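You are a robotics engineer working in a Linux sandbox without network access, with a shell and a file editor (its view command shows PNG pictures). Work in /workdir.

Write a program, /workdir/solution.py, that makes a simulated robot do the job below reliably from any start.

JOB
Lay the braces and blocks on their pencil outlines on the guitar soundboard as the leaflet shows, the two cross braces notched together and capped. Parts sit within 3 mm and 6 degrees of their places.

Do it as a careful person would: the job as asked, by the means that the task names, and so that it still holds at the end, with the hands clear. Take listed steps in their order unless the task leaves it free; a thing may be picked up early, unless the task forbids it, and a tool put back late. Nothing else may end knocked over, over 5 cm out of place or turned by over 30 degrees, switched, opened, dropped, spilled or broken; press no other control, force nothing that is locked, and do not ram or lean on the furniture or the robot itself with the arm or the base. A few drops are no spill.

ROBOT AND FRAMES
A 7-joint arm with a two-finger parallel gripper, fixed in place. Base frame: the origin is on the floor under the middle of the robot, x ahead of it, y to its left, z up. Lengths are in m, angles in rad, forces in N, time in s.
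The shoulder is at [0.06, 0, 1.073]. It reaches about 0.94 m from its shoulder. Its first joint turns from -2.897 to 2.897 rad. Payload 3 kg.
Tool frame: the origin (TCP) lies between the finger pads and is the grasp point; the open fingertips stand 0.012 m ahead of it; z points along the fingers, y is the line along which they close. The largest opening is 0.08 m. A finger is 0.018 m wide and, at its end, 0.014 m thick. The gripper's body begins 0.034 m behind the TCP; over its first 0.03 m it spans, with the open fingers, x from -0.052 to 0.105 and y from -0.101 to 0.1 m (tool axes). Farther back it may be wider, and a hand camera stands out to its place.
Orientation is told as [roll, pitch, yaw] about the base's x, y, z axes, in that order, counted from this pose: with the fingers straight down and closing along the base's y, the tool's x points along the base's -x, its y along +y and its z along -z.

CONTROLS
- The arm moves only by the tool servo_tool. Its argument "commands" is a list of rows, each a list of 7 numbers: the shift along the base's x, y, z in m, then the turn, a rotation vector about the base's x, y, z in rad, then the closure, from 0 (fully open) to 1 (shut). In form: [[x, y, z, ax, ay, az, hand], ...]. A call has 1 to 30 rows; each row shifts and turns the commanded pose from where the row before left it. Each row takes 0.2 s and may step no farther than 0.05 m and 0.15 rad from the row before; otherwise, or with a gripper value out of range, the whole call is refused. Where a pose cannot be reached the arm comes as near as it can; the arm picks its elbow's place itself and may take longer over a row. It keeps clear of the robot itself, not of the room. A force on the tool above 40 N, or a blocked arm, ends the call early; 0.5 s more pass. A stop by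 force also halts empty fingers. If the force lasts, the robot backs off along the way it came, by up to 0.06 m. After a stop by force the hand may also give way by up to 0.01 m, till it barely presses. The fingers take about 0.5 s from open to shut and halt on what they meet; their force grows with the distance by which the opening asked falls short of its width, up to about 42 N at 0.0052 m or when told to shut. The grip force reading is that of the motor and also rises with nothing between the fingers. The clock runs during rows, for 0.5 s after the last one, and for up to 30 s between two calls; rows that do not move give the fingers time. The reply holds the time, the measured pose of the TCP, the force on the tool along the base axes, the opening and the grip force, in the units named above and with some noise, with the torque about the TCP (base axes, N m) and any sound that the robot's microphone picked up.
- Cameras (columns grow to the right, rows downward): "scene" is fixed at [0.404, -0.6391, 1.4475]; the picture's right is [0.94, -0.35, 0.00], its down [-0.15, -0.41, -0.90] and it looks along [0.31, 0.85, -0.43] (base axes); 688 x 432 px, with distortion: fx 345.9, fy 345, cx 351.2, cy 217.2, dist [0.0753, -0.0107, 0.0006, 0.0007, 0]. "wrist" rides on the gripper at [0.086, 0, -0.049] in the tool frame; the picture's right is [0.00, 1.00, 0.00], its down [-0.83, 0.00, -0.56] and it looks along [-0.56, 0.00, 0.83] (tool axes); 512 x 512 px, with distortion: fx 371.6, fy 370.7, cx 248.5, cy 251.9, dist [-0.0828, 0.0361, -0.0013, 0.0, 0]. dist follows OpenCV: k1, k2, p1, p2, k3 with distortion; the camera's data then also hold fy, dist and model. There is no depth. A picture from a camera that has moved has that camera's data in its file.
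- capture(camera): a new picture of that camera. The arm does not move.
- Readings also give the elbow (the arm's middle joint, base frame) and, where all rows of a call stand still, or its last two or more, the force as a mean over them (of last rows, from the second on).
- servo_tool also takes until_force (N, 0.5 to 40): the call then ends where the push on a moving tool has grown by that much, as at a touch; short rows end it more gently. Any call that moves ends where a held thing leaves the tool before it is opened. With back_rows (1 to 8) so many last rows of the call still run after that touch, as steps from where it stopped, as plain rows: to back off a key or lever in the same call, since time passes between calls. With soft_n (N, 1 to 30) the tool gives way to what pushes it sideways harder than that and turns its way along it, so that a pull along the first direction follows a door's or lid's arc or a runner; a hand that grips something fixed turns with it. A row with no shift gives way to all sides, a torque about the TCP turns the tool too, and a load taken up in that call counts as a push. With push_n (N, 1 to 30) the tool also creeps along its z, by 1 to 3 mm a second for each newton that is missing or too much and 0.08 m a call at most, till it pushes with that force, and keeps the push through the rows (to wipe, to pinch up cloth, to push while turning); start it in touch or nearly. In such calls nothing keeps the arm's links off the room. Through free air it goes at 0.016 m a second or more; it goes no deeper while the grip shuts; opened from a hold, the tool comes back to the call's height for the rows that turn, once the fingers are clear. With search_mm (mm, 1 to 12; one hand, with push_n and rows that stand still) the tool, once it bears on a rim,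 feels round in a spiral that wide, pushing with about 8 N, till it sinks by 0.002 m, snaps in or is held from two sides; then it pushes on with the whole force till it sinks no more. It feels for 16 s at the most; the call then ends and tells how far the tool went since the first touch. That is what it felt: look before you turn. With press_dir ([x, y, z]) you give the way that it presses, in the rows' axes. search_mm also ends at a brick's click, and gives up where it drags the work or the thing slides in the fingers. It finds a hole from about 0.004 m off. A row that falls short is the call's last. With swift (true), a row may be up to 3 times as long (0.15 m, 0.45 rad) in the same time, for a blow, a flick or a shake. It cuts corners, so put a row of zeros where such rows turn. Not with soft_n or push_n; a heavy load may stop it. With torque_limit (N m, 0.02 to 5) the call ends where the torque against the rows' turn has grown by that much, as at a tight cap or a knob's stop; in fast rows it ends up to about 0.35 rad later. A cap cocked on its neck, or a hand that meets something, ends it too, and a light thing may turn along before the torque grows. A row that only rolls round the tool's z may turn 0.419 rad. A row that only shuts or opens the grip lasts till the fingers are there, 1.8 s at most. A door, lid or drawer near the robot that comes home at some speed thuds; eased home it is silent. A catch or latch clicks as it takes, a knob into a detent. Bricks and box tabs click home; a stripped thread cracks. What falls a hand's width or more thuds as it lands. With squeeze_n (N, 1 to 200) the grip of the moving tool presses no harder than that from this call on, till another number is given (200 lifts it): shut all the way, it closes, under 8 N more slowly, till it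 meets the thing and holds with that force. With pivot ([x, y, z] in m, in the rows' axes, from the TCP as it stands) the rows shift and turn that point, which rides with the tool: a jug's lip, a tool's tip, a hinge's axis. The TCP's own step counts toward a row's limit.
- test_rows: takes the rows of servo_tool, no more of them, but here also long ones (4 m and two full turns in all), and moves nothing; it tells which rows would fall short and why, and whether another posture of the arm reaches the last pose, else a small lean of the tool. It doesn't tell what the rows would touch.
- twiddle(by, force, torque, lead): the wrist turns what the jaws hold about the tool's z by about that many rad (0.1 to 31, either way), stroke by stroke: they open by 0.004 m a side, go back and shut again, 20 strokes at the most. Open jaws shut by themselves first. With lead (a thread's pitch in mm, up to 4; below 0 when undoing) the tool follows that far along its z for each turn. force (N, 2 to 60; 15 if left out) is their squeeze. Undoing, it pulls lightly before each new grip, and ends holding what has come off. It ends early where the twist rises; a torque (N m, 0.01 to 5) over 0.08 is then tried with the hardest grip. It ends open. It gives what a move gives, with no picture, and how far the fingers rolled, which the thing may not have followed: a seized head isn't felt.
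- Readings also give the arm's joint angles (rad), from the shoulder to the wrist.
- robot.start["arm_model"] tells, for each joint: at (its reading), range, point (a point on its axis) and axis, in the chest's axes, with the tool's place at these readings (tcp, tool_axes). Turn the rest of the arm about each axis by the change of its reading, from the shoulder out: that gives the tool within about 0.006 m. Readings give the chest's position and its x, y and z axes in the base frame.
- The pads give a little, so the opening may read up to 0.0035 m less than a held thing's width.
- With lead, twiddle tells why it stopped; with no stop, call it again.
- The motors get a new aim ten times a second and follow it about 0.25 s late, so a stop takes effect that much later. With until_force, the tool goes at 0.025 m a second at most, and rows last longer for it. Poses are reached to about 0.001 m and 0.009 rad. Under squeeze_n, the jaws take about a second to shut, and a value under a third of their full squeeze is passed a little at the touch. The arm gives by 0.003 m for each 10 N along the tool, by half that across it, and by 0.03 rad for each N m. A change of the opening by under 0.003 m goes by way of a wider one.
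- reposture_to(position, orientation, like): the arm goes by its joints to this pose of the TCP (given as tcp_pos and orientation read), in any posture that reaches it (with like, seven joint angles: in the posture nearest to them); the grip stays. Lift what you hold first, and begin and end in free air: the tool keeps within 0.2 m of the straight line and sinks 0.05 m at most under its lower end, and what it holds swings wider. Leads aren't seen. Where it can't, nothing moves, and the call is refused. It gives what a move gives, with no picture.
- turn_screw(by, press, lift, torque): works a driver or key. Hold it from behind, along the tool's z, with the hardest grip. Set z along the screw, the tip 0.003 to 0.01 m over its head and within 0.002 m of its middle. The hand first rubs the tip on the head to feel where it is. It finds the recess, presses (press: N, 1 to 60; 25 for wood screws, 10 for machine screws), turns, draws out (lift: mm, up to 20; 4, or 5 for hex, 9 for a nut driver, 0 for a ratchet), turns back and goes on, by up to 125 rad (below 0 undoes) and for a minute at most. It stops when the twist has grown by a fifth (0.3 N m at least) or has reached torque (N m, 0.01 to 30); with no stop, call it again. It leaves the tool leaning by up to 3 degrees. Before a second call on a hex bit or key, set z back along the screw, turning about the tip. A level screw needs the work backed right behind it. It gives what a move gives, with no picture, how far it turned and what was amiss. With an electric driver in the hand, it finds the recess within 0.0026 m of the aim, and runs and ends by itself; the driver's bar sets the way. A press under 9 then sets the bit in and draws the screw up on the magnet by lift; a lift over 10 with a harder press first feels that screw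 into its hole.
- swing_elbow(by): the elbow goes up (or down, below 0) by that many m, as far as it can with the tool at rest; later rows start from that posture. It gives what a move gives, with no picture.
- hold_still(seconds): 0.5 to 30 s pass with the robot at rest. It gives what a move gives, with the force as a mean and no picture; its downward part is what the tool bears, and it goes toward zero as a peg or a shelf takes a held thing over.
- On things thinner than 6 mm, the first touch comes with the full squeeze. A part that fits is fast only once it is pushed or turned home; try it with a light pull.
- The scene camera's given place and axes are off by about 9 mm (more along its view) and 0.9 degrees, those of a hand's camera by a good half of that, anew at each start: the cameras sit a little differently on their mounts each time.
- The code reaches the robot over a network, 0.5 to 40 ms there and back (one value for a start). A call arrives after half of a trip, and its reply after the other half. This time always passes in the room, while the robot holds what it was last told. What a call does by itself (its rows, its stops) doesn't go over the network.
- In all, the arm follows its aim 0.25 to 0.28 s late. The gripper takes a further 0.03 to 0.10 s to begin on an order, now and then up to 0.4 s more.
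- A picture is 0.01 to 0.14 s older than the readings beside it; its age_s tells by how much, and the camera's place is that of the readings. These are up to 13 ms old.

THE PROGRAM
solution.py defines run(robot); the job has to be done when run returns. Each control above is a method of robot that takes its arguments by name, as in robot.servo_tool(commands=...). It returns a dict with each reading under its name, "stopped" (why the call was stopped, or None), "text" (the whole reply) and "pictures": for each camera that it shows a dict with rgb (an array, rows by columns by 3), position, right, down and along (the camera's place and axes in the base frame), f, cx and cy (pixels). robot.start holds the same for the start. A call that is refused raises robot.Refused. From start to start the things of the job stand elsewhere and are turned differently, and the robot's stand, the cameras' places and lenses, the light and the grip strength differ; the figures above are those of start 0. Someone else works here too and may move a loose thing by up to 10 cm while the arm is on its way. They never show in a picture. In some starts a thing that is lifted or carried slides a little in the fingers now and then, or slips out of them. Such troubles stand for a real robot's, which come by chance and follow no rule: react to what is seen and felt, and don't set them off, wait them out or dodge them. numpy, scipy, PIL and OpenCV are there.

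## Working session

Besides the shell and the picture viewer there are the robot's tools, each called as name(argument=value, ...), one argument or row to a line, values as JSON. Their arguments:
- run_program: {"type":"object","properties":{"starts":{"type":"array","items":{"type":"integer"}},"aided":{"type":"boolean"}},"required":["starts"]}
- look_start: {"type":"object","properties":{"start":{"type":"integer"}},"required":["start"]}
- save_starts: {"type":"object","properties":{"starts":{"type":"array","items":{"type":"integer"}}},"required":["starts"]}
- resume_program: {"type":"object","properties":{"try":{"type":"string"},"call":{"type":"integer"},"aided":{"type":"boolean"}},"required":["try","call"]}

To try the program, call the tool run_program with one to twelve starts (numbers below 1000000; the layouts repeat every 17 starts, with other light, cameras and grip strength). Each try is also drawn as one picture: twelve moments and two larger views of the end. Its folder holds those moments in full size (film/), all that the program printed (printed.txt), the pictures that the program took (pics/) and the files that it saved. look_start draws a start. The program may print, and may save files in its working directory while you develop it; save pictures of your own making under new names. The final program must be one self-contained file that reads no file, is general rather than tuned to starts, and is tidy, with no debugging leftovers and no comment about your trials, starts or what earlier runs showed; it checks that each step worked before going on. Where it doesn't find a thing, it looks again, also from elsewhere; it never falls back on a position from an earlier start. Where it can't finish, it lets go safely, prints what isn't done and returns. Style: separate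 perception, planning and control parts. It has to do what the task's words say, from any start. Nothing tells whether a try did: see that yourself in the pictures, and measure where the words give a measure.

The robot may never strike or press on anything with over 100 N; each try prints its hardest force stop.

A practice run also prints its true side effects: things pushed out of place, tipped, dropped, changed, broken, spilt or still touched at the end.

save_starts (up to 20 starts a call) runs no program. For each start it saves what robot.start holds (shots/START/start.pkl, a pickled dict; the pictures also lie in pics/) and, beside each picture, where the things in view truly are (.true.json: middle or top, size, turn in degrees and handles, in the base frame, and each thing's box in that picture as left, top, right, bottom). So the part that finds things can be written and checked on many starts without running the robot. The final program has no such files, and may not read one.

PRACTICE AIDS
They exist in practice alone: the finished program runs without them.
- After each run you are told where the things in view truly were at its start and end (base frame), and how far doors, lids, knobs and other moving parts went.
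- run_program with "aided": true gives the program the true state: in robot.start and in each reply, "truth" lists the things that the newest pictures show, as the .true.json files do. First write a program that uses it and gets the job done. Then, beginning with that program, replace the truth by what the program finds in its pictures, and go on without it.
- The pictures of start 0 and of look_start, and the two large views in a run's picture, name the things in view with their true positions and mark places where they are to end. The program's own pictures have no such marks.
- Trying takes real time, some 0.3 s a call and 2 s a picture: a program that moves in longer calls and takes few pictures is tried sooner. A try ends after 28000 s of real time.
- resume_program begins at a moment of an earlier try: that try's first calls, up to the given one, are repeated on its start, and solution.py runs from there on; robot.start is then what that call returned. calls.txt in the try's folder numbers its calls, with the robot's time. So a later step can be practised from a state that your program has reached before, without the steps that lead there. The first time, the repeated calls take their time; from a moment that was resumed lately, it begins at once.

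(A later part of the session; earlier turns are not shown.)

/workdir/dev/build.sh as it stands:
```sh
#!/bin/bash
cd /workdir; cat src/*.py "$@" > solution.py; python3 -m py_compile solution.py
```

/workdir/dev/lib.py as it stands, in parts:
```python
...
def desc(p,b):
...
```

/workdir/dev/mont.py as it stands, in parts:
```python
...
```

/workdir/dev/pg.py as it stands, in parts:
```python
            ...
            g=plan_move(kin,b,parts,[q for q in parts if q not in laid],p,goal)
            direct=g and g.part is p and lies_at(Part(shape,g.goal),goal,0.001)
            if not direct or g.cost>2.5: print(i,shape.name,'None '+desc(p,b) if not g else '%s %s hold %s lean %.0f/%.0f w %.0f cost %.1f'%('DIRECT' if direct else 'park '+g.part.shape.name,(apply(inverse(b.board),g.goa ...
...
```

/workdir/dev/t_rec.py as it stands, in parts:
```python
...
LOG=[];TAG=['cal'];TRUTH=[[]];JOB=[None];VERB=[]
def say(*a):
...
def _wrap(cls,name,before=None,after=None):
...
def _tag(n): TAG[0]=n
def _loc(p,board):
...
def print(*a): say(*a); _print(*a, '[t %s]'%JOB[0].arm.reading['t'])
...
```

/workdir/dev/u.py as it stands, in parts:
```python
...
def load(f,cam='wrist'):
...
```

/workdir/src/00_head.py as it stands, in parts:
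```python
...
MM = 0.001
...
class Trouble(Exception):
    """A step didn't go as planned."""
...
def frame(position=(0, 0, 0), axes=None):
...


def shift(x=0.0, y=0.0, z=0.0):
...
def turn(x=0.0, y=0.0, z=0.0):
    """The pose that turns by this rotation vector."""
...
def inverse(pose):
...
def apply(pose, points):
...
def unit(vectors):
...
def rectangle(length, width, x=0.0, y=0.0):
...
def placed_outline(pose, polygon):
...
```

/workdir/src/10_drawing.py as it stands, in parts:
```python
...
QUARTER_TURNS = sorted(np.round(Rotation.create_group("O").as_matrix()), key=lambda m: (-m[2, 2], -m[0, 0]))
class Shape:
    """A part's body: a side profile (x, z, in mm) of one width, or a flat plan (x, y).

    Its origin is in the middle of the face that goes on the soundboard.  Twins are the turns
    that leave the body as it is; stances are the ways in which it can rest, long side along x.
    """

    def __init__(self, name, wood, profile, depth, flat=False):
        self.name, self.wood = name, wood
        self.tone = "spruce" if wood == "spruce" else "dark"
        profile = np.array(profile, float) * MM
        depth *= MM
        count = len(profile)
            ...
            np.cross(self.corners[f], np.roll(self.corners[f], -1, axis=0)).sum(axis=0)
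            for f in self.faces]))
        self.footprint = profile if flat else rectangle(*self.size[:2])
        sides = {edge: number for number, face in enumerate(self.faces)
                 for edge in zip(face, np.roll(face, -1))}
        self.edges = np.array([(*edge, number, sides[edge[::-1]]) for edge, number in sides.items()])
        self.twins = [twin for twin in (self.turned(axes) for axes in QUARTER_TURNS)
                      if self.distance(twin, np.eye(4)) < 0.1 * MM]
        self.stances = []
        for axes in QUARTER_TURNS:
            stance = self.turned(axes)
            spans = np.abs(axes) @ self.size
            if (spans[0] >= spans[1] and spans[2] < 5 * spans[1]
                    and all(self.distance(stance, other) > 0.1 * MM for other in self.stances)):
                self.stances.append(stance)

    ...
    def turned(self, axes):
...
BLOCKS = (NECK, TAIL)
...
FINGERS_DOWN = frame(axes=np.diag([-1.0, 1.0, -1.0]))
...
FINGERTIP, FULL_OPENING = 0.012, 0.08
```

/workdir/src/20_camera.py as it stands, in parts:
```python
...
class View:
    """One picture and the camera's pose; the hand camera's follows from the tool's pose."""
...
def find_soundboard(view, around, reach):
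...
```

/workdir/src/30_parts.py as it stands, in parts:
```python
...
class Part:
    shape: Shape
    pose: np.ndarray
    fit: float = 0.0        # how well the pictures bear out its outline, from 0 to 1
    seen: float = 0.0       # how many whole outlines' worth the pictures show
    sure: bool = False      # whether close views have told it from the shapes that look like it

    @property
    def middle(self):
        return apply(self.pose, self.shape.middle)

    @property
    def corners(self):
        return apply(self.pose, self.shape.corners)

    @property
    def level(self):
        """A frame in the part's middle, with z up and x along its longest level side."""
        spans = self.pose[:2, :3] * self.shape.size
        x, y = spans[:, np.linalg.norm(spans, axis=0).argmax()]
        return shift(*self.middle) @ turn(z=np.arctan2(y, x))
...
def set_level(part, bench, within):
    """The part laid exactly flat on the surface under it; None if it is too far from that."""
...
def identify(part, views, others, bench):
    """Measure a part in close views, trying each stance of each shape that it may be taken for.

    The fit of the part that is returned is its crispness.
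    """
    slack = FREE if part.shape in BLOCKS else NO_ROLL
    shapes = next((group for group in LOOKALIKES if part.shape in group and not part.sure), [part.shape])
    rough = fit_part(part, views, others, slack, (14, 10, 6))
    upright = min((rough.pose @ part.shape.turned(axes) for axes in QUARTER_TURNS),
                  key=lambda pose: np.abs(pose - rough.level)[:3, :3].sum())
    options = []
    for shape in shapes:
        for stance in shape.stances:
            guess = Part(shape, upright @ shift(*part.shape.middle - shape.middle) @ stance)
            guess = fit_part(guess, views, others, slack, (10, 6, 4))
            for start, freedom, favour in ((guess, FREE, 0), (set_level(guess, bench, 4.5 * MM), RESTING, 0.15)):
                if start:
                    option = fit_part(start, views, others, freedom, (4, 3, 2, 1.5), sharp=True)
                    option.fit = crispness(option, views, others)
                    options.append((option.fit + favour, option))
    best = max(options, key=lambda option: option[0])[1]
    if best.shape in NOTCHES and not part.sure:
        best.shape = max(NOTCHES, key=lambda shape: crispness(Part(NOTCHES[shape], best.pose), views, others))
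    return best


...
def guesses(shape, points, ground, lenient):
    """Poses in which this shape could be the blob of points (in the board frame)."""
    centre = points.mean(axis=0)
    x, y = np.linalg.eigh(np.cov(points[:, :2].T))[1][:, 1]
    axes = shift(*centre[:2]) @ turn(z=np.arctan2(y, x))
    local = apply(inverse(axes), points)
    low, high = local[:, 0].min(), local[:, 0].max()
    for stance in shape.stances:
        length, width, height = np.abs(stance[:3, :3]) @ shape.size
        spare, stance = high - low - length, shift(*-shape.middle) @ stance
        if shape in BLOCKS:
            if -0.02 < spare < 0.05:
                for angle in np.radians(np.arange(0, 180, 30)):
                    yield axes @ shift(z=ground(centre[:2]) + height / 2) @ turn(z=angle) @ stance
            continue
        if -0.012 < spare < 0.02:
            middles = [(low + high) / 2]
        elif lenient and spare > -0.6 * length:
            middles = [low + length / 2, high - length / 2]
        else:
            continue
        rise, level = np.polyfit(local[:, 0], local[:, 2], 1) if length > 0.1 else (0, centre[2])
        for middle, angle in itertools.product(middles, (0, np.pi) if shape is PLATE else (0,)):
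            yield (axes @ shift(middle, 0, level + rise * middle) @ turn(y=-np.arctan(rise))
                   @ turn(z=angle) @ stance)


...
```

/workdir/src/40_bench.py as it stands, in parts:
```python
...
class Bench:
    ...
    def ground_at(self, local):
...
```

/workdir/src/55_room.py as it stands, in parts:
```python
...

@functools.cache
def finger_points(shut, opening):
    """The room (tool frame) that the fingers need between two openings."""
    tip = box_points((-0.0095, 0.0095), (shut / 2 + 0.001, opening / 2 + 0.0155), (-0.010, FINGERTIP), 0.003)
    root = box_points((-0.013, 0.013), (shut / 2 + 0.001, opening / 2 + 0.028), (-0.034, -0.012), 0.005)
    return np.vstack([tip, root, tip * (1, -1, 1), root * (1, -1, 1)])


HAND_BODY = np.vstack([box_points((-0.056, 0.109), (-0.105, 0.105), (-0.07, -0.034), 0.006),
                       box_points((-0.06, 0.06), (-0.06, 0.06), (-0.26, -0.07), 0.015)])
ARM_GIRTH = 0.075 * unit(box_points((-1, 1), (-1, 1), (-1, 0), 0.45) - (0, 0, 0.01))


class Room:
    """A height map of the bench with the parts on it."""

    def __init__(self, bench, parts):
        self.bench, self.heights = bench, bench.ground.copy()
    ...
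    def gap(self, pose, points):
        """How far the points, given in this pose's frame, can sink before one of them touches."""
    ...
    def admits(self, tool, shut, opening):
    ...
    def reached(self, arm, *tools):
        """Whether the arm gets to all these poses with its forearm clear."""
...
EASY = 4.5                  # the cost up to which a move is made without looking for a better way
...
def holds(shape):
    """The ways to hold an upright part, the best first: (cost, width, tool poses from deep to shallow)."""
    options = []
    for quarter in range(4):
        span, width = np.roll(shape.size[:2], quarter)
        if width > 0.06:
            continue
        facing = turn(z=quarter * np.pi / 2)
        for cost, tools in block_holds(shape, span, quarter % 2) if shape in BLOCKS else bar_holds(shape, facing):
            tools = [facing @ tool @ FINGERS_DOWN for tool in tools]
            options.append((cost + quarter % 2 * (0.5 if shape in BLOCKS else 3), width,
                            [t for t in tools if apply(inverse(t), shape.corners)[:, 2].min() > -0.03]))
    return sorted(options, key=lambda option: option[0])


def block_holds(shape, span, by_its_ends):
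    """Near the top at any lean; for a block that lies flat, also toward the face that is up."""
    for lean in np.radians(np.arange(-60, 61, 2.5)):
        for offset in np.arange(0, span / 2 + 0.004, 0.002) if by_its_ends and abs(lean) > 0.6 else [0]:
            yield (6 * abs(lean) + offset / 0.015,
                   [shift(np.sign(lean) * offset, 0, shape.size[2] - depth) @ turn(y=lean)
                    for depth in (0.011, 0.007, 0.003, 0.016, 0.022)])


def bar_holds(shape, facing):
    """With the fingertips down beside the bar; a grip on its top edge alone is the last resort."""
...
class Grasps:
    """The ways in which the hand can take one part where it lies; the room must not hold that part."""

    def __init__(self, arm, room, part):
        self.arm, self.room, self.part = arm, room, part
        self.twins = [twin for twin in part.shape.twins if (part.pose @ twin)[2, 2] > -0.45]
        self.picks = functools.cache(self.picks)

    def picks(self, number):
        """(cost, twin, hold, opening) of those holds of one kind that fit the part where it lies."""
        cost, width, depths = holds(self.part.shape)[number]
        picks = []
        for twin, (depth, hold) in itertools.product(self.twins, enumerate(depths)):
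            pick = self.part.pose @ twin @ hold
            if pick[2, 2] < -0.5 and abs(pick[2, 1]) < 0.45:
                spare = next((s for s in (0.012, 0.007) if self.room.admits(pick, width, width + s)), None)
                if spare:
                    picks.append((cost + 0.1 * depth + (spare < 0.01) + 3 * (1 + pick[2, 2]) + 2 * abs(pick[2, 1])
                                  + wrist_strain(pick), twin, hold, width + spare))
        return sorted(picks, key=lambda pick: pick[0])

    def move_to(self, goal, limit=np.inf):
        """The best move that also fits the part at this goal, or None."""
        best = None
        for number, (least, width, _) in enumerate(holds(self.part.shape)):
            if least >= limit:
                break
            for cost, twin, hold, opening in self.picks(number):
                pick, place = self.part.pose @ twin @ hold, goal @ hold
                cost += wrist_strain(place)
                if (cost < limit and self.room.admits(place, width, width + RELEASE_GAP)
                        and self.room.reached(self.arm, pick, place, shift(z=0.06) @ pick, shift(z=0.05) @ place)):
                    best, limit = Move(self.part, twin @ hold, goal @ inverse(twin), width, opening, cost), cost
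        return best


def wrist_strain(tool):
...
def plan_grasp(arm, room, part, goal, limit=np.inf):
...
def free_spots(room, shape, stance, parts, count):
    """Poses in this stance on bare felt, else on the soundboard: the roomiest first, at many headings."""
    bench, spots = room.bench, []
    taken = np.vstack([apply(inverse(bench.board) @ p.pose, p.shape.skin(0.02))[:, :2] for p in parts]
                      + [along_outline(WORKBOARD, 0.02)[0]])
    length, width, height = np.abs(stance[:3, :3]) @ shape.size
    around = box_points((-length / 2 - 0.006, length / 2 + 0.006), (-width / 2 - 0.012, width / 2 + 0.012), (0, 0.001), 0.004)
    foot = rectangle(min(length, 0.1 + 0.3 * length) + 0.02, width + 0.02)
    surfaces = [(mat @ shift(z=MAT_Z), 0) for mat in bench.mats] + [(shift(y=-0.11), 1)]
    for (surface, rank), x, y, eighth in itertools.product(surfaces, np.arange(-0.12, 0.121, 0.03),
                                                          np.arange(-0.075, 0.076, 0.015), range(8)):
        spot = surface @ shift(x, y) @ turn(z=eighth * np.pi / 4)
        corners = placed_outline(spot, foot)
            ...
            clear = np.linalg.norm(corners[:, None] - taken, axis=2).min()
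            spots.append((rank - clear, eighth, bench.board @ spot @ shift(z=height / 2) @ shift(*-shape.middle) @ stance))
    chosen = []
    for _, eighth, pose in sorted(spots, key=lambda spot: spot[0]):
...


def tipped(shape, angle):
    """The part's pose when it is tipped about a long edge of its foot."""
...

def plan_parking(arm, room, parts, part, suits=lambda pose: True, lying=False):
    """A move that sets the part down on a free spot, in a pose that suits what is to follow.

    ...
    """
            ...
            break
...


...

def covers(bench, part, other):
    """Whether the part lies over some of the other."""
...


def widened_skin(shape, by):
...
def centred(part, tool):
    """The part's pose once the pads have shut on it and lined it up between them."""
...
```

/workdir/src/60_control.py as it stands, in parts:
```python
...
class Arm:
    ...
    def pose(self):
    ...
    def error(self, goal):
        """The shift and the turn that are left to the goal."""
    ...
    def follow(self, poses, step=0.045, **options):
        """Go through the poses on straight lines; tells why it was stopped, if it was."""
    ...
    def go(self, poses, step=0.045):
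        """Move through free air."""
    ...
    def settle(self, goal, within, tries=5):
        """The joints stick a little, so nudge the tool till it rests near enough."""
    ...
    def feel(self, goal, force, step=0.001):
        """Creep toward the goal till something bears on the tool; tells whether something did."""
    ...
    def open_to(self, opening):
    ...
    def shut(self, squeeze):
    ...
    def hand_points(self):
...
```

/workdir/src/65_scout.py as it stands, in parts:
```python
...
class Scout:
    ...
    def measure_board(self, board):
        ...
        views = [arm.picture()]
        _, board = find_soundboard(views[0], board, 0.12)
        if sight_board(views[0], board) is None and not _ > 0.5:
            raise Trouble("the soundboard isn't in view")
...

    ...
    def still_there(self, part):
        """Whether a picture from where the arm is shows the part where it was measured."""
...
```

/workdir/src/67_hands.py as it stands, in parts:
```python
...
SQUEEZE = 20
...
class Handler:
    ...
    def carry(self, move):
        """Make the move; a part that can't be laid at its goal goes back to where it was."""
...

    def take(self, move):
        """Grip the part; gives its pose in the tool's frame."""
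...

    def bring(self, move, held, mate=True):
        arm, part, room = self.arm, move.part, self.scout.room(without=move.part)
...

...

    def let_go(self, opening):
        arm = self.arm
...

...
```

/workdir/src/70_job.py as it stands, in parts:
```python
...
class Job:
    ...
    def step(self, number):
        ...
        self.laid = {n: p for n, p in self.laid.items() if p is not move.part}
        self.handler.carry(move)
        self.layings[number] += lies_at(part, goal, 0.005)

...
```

```bash
cd /workdir && python3 - <<'EOF'
p='src/10_drawing.py'; s=open(p).read()
s=s.replace('''            stance = self.turned(axes)
            spans = np.abs(axes) @ self.size
''','''            spans = np.abs(axes) @ self.size
            stance = shift(z=spans[2] / 2) @ frame(axes=axes) @ shift(*-self.middle)
''')
s=s.replace("stances are the ways in which it can rest, long side along x.","stances are its poses at rest on the plane z = 0 with the\n    long side along x, the upright one first.")
s=s.replace('''        self.stances = []
        for axes in QUARTER_TURNS:''','''        self.stances = [np.eye(4)]
        for axes in QUARTER_TURNS:''')
open(p,'w').write(s)

p='src/30_parts.py'; s=open(p).read()
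s=s.replace('''            guess = Part(shape, upright @ shift(*part.shape.middle - shape.middle) @ stance)
''','''            guess = Part(shape, upright @ shift(*part.shape.middle) @ frame(axes=stance[:3, :3]) @ shift(*-shape.middle))
''')
s=s.replace('''        spare, stance = high - low - length, shift(*-shape.middle) @ stance
''','''        spare, stance = high - low - length, shift(z=-height / 2) @ stance
''')
s=s.replace('''    @property
    def upright(self):
        return any((self.pose @ twin)[2, 2] > 0.85 for twin in self.shape.twins)
''','''    @property
    def stance(self):
        """The number of the stance that it is nearest to; 0 is upright."""
        return int(np.argmax([max(round((self.pose @ twin @ inverse(stance))[2, 2], 6) for twin in self.shape.twins)
                              for stance in self.shape.stances]))
''')
open(p,'w').write(s)

p='src/55_room.py'; s=open(p).read()
a=s.index("@functools.cache\ndef holds"); b=s.index("def block_holds")
s=s[:a]+'''@functools.cache
def holds(shape, stance):
    """The ways to hold a part in this stance, the best first: (cost, width, tool poses from deep to shallow)."""
    options = []
    for quarter in range(4):
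        facing = inverse(shape.stances[stance]) @ turn(z=quarter * np.pi / 2)
        span, width, _ = np.abs(facing[:3, :3].T) @ shape.size
        if width > 0.06:
            continue
        for cost, tools in block_holds(shape, span, quarter % 2) if shape in BLOCKS and not stance else bar_holds(shape, facing):
            tools = [facing @ tool @ FINGERS_DOWN for tool in tools]
            options.append((cost + quarter % 2 * (0.5 if shape in BLOCKS else 3), width,
                            [t for t in tools if apply(inverse(t), shape.corners)[:, 2].min() > -0.03]))
    return sorted(options, key=lambda option: option[0])


'''+s[b:]
s=s.replace('''    """The ways in which the hand can take one part where it lies; the room must not hold that part."""

    def __init__(self, arm, room, part):
        self.arm, self.room, self.part = arm, room, part
        self.twins = [twin for twin in part.shape.twins if (part.pose @ twin)[2, 2] > -0.45]
''','''    """The ways to take a part where it lies and set it down in a stance; the room must not hold the part."""

    def __init__(self, arm, room, part, stance=0):
        self.arm, self.room, self.part, self.holds = arm, room, part, holds(part.shape, stance)
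        self.twins = [twin for twin in part.shape.twins
                      if (part.pose @ twin @ inverse(part.shape.stances[stance]))[2, 2] > -0.45]
''')
s=s.replace("holds(self.part.shape)[number]","self.holds[number]").replace("enumerate(holds(self.part.shape))","enumerate(self.holds)")
s=s.replace('''bench.board @ spot @ shift(z=height / 2) @ shift(*-shape.middle) @ stance))''','''bench.board @ spot @ stance))''')
s=s.replace("length, width, height = np.abs(stance[:3, :3]) @ shape.size\n    around","length, width, _ = np.abs(stance[:3, :3]) @ shape.size\n    around")
a=s.index("def plan_parking"); b=s.index("def covers")
s=s[:a]+'''def plan_parking(arm, bench, parts, part, stance=0, suits=lambda pose: True):
    """A move that sets the part down on a free spot in this stance, where that suits what is to follow.

    A block that is stood up may be let go a little short of upright.
    """
    shape, others = part.shape, [other for other in parts if other is not part]
    grasps, best = Grasps(arm, Room(bench, others), part, stance), None
    leans = (0, 0.13, -0.13) if shape in BLOCKS and stance != part.stance else (0,)
    for rank, spot in enumerate(free_spots(grasps.room, shape, shape.stances[stance], others, 64)):
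        if best and (rank % 16 == 0 or best.cost < 1):
            break
        for lean in leans:
            handicap = 6 * abs(lean)
            move = grasps.move_to(spot @ tipped(shape, lean), best.cost - handicap - 0.3 if best else np.inf)
            if move and suits(spot):
                best = replace(move, cost=move.cost + handicap)
    return best


@dataclass
class Roll:
    """A bar that has fallen over, the stroke of one finger that rolls it on, and how it then lies."""
    part: Part
    stroke: list
    opening: float
    goal: np.ndarray


def plan_roll(arm, room, part):
    """The pad of one finger rubs up the bar's side and so turns it over its far edge; None if there is no room."""
    rolls = []
    for half_turn in (0, np.pi):
        axes = part.level @ turn(z=half_turn)
        length, width, height = np.ptp(apply(inverse(axes), part.corners), axis=0)
        edge = axes @ shift(0, width / 2, -height / 2)
        touch = np.array([0, -width, 0.62 * height])
        tips = [touch - (0, 0.004, 0), touch + (0, MM, 0)]
        for angle in np.linspace(0, np.arctan2(width, height), 7)[1:]:
            tips.append(apply(turn(x=-angle), touch) + (0, MM + 0.004 * min(1, angle / 0.7), 0))
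        tips.append(np.array([0, 0.006, tips[-1][2] - 0.5 * MM]))
        opening = np.hypot(width, height) + 0.014
        goal = edge @ shift(y=0.004) @ turn(x=-np.pi / 2) @ inverse(edge) @ part.pose
        bed = placed_outline(inverse(room.bench.board) @ edge, rectangle(0.6 * length, 2 * (height + 0.008)))
        for facing in (0, np.pi):
            stroke = [edge @ shift(*tip + (0, opening / 2, FINGERTIP)) @ turn(z=facing) @ FINGERS_DOWN for tip in tips]
            if (np.ptp(room.bench.ground_at(bed)) < MM and room.gap(goal, widened_skin(part.shape, 0.004)) > -1.5 * MM
                    and all(room.admits(tool, opening - 0.02, opening + 0.004) for tool in stroke)
                    and room.reached(arm, stroke[0], stroke[-1], shift(z=0.06) @ stroke[0])):
                rolls.append((wrist_strain(stroke[0]), Roll(part, stroke, opening, goal)))
    upside_down = part.pose[2, 2] < -0.7
    rolls = [(strain, roll) for strain, roll in rolls if upside_down or Part(part.shape, roll.goal).stance == 0]
    return min(rolls, key=lambda option: option[0])[1] if rolls else None


def plan_raising(arm, bench, parts, part):
    """The next step in standing a fallen part up: a roll, a turn in the hand, or a move to where there is room for it."""
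    def raising(pose):
        lying = Part(part.shape, pose)
        if part.shape in BLOCKS:
            return plan_parking(arm, bench, others + [lying], lying)
        return plan_roll(arm, Room(bench, others), lying) if set_level(lying, bench, 1.5 * MM) else None

    others = [other for other in parts if other is not part]
    step = raising(part.pose)
    return replace(step, part=part) if step else plan_parking(arm, bench, parts, part, part.stance, raising)


def plan_move(arm, bench, parts, loose, part, goal):
    """The next step toward the goal: straight there, by way of a free spot, or to clear the way."""
    def clear_away(other):
        return plan_parking(arm, bench, parts, other, other.stance)

    others = [other for other in parts if other is not part]
    room, neighbours = Room(bench, others), [other for other in loose if other is not part]
    in_the_way = [other for other in neighbours if covers(bench, other, part)
                  or Room(bench, [other]).gap(goal @ shift(z=MM), widened_skin(part.shape, 1.2 * MM)) < 0]
    if in_the_way:
        return clear_away(max(in_the_way, key=lambda p: sum(covers(bench, p, q) - covers(bench, q, p) for q in in_the_way)))
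    if part.stance:
        return plan_raising(arm, bench, parts, part)
    direct = plan_grasp(arm, room, part, goal)
    if direct and direct.cost < EASY:
        return direct
    for other in sorted(neighbours, key=lambda p: np.linalg.norm(p.middle - part.middle)):
        if (other.shape in BLOCKS or not direct) and min(np.linalg.norm(other.middle[:2] - p[:2])
                                                         for p in (part.middle, goal[:3, 3])) < 0.2:
            freed = Room(bench, [p for p in others if p is not other])
            if plan_grasp(arm, freed, part, goal, EASY if direct else np.inf) and (move := clear_away(other)):
                return move
    return plan_parking(arm, bench, parts, part, 0,
                        lambda spot: plan_grasp(arm, room, Part(part.shape, spot), goal, EASY)) or direct


'''+s[b:]
open(p,'w').write(s)

p='src/67_hands.py'; s=open(p).read()
s=s.replace('''    def let_go(self, opening):''','''    def roll(self, roll):
        arm, start = self.arm, roll.stroke[0]
        self.approach(roll.part, start, roll.opening)
        arm.settle(start, 0.5 * MM)
        arm.go(roll.stroke[1:], 0.0015)
        roll.part.pose = roll.goal
        arm.go([shift(*0.004 * unit(start[:3, 3] - roll.stroke[1][:3, 3])) @ arm.aim], 0.002)
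        arm.go([shift(z=0.03) @ arm.aim], 0.006)

    def let_go(self, opening):''')
a=s.index("    def take(self"); b=s.index("    def bring")
s=s[:a]+'''    def approach(self, part, pick, opening):
        """Bring the open fingers down on both sides of the part."""
        arm = self.arm
        arm.move_to(shift(z=0.06) @ pick, self.scout.room(), arm.hand_points())
        arm.open_to(opening)
        if not self.scout.still_there(part):
            raise Trouble(f"the {part.shape.name} has been moved")
        above = shift(z=0.006 + part.corners[:, 2].max() - (pick[2, 3] - FINGERTIP)) @ pick
        if not arm.feel(above, 5, 0.005):
            arm.settle(above, 0.8 * MM)
            arm.feel(pick, 3, 0.002)
        if arm.error(pick)[0][2] < -2 * MM:
            arm.go([shift(z=0.06) @ pick], 0.01)
            raise Trouble(f"the fingers met something over the {part.shape.name}")

    def take(self, move):
        """Grip the part; gives its pose in the tool's frame."""
        arm, part = self.arm, move.part
        self.approach(part, part.pose @ move.hold, move.opening)
        arm.shut(SQUEEZE)
        if not -3.5 * MM < arm.opening - move.width < 1.5 * MM:
            self.let_go(move.opening)
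            raise Trouble(f"the fingers didn't shut on the {part.shape.name}")
        return inverse(arm.pose) @ centred(part, arm.pose)

'''+s[b:]
open(p,'w').write(s)
p='src/70_job.py'; s=open(p).read()
s=s.replace("        self.handler.carry(move)\n","        (self.handler.roll if isinstance(move, Roll) else self.handler.carry)(move)\n")
open(p,'w').write(s)
p='dev/pg.py'; s=open(p).read()
s=s.replace("            direct=g and","            if isinstance(g,Roll): print(i,'ROLL',desc(p,b),'%.1fs'%(time.time()-t)); p.pose=g.goal; continue\n            direct=g and").replace("range(4)","range(5)")
open(p,'w').write(s)
EOF
(timeout 570 python3 dev/pg.py 24 23 102 5 109 > /tmp/a.txt 2>&1 &  timeout 570 python3 dev/pg.py  32 28 13 > /tmp/b.txt 2>&1; wait); cat /tmp/a.txt /tmp/b.txt
```

```text
24 long tone bar park long tone bar [  1. 419.  -9.] hold [ -0. -10.   6.] lean 0/0 w 12 cost 0.2 1.6s
24 ROLL long tone bar [  1.5 412.5  -9. ] up [ 0. -1.  0.] 0.2s
23 tail block park tail block [-109.  441.   44.] hold [-0. 12.  7.] lean 34/45 w 56 cost 7.3 3.8s
102 upper cross brace park upper cross brace [-24. 411. -12.] hold [-0.  0. 25.] lean 0/0 w 7 cost 4.8 2.1s
102 finger brace park tail block [ 96. 411. -12.] hold [ 0.  0. 45.] lean 0/0 w 16 cost 0.2 2.6s
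5 upper cross brace DIRECT [-21. -19.   0.] hold [27.9 -0.  20.4] lean 10/10 w 7 cost 3.7 5.3s
5 long tone bar DIRECT [  11. -115.    0.] hold [-60.    0.   13.9] lean 0/0 w 6 cost 4.4 2.0s
5 finger brace DIRECT [-98. -46.   0.] hold [-14.1   0.   20.8] lean 20/20 w 6 cost 3.5 0.7s
109 long tone bar park neck block [-125.  408.  -12.] hold [ 0.  0. 45.] lean 0/0 w 28 cost 0.3 5.9s
109 long tone bar park long tone bar [ -58. -338.  -12.] hold [-94.1   0.   15.5] lean 20/20 w 6 cost 8.8 5.0s
109 finger brace park tail block [  92. -428.  -12.] hold [ 0.  0. 45.] lean 0/0 w 16 cost 0.1 4.7s
32 finger brace park tail block [ 53. 405. -12.] hold [ 0.  0. 45.] lean 0/0 w 16 cost 0.1 3.6s
32 neck block park neck block [   3. -412.    2.] hold [-0.   3.1 28. ] lean 0/0 w 52 cost 0.1 152.6s
32 neck block park neck block [  92. -428.   44.] hold [-0. 16. 11.] lean 30/60 w 52 cost 8.4 54.0s
28 short soundhole block DIRECT [ 0. 26.  0.] hold [-0.  -0.  13.3] lean 0/0 w 24 cost 3.1 0.2s
28 tail block park tail block [ -90. -424.   17.] hold [-17.  12.  28.] lean 24/43 w 56 cost 7.9 7.4s
13 tail block park tail block [ 11. 478.  17.] hold [17. 12. 28.] lean 45/38 w 56 cost 7.9 6.9s
```

```bash
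cd /workdir && python3 - <<'EOF'
p='src/55_room.py'; s=open(p).read()
s=s.replace('''    for lean in np.radians(np.arange(-60, 61, 2.5)):
        for offset in np.arange(0, span / 2 + 0.004, 0.002) if by_its_ends and abs(lean) > 0.6 else [0]:
            yield (6 * abs(lean) + offset / 0.015,
                   [shift(np.sign(lean) * offset, 0, shape.size[2] - depth) @ turn(y=lean)
                    for depth in (0.011, 0.007, 0.003, 0.016, 0.022)])
''','''    for lean, side in itertools.product(np.radians((0, 8, 16, 24, 32, 37, 40, 43, 46, 50, 55)), (1, -1)):
        for offset in span / 2 + np.array([-0.004, 0, 0.003]) if by_its_ends and lean > 0.6 else [0]:
            yield (6 * lean + offset / 0.03, [shift(side * offset, 0, shape.size[2] - depth) @ turn(y=side * lean)
                                             for depth in (0.011, 0.005, 0.018)])
''')
s=s.replace('''                if spare:
''','''                if spare and self.room.reached(self.arm, pick, shift(z=0.06) @ pick):
''')
s=s.replace('''                pick, place = self.part.pose @ twin @ hold, goal @ hold
''','''                place = goal @ hold
''')
s=s.replace("self.room.reached(self.arm, pick, place, shift(z=0.06) @ pick, shift(z=0.05) @ place)","self.room.reached(self.arm, place, shift(z=0.05) @ place)")
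open(p,'w').write(s)
EOF
(timeout 570 python3 dev/pg.py 23 28 13 5 109 > /tmp/a.txt 2>&1 &  timeout 570 python3 -m cProfile -s cumtime dev/pg.py  32 2>&1 | cut -c1-150 | head -32 > /tmp/b.txt; wait); cat /tmp/a.txt /tmp/b.txt
```

```text
23 tail block park tail block [-109.  441.   44.] hold [-0. 11.  5.] lean 33/46 w 56 cost 6.9 1.4s
28 short soundhole block DIRECT [ 0. 26.  0.] hold [-0.  -0.  13.3] lean 0/0 w 24 cost 3.1 0.4s
28 tail block park tail block [ -90. -424.   17.] hold [-23.   8.  28.] lean 19/48 w 56 cost 7.9 2.6s
13 tail block park tail block [ 11. 478.  17.] hold [17. 11. 28.] lean 44/39 w 56 cost 7.5 3.4s
5 upper cross brace DIRECT [-21. -19.   0.] hold [27.9 -0.  20.4] lean 10/10 w 7 cost 3.7 8.2s
5 long tone bar DIRECT [  11. -115.    0.] hold [-60.    0.   13.9] lean 0/0 w 6 cost 4.4 1.3s
5 finger brace DIRECT [-98. -46.   0.] hold [-14.1   0.   20.8] lean 20/20 w 6 cost 3.5 0.4s
109 long tone bar park neck block [-125.  408.  -12.] hold [ 0.  0. 45.] lean 0/0 w 28 cost 0.3 4.3s
109 long tone bar park long tone bar [ -58. -338.  -12.] hold [-94.1   0.   15.5] lean 20/20 w 6 cost 8.8 4.5s
109 finger brace park tail block [  92. -428.  -12.] hold [ 0.  0. 45.] lean 0/0 w 16 cost 0.1 5.3s
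32 finger brace park tail block [ 53. 405. -12.] hold [ 0.  0. 45.] lean 0/0 w 16 cost 0.1 4.4s
32 neck block park neck block [-147. -412.    2.] hold [-0.   3.1 28. ] lean 0/0 w 52 cost 0.1 28.9s
32 neck block park neck block [   2. -428.  -12.] hold [ 0. 14. 45.] lean 53/37 w 52 cost 6.2 4.3s
         10830576 function calls (10814312 primitive calls) in 47.632 seconds

   Ordered by: cumulative time

   ncalls  tottime  percall  cumtime  percall filename:lineno(function)
    410/1    0.009    0.000   47.651   47.651 {built-in method builtins.exec}
        1    0.002    0.002   47.651   47.651 pg.py:1(<module>)
       20    0.007    0.000   46.643    2.332 55_room.py:273(plan_move)
      9/4    0.011    0.001   35.318    8.829 55_room.py:206(plan_parking)
        2    0.000    0.000   33.142   16.571 55_room.py:260(plan_raising)
        7    0.000    0.000   28.537    4.077 55_room.py:262(raising)
     1081    0.139    0.000   28.489    0.026 55_room.py:154(move_to)
     1098    0.175    0.000   24.663    0.022 55_room.py:141(picks)
     3360    0.007    0.000   22.339    0.007 {built-in method builtins.all}
     1434    0.012    0.000   22.331    0.016 55_room.py:50(reached)
     3362    0.057    0.000   22.314    0.007 55_room.py:52(<genexpr>)
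     1928    2.004    0.001   21.999    0.011 50_reach.py:53(forearm)
        9    1.758    0.195   12.944    1.438 55_room.py:177(free_spots)
       19    0.000    0.000    8.541    0.450 55_room.py:173(plan_grasp)
    22188    2.279    0.000    7.581    0.000 00_head.py:60(rotation_vector)
    29323    1.499    0.000    7.301    0.000 55_room.py:42(gap)
    16412    2.747    0.000    7.150    0.000 50_reach.py:43(forward)
    43572    2.497    0.000    4.987    0.000 numeric.py:2373(isclose)
     7443    0.059    0.000    4.659    0.001 55_room.py:47(admits)
4365/4364    0.015    0.000    4.558    0.001 {built-in method builtins.next}
     5578    0.023    0.000    4.545    0.001 55_room.py:148(<genexpr>)
    29980    1.987    0.000    4.290    0.000 55_room.py:37(cells)
   183878    3.210    0.000    3.322    0.000 00_head.py:56(apply)
   251802    2.946    0.000    2.946    0.000 {method 'reduce' of 'numpy.ufunc' objects}
```

```bash
cd /workdir && sed -i 's/        if sight_board(views\[0\], board) is None and not _ > 0.5:/        if score < 0.4:/; s/        _, board = find_soundboard(views\[0\], board, 0.12)/        score, board = find_soundboard(views[0], board, 0.12)/' src/65_scout.py && python3 - <<'EOF'
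exec(open('dev/lib.py').read())
for i in (17,21,23,24,28,32,102,1,5,8,10,12,13,14,16):
    r=pickle.load(open(f'rec/{i}.pkl','rb')); l=r['log'][0]; print(i,round(find_soundboard(View(l['pic'],l['tool'],l['opening']),r['board'],0.12)[0],2),end='; ')
EOF
cat >> dev/t_rec.py <<'EOF'
_wrap(Handler,'roll',lambda s,r:(_tag('roll%d'%len(LOG)),say('  ROLL',_loc(r.part,s.scout.board))))
EOF
dev/build.sh dev/t_rec.py
```

```text
17 0.91; 21 0.92; 23 0.9; 24 0.9; 28 0.93; 32 0.91; 102 0.94; 1 0.9; 5 0.93; 8 0.93; 10 0.9; 12 0.93; 13 0.87; 14 0.95; 16 0.95; 
```

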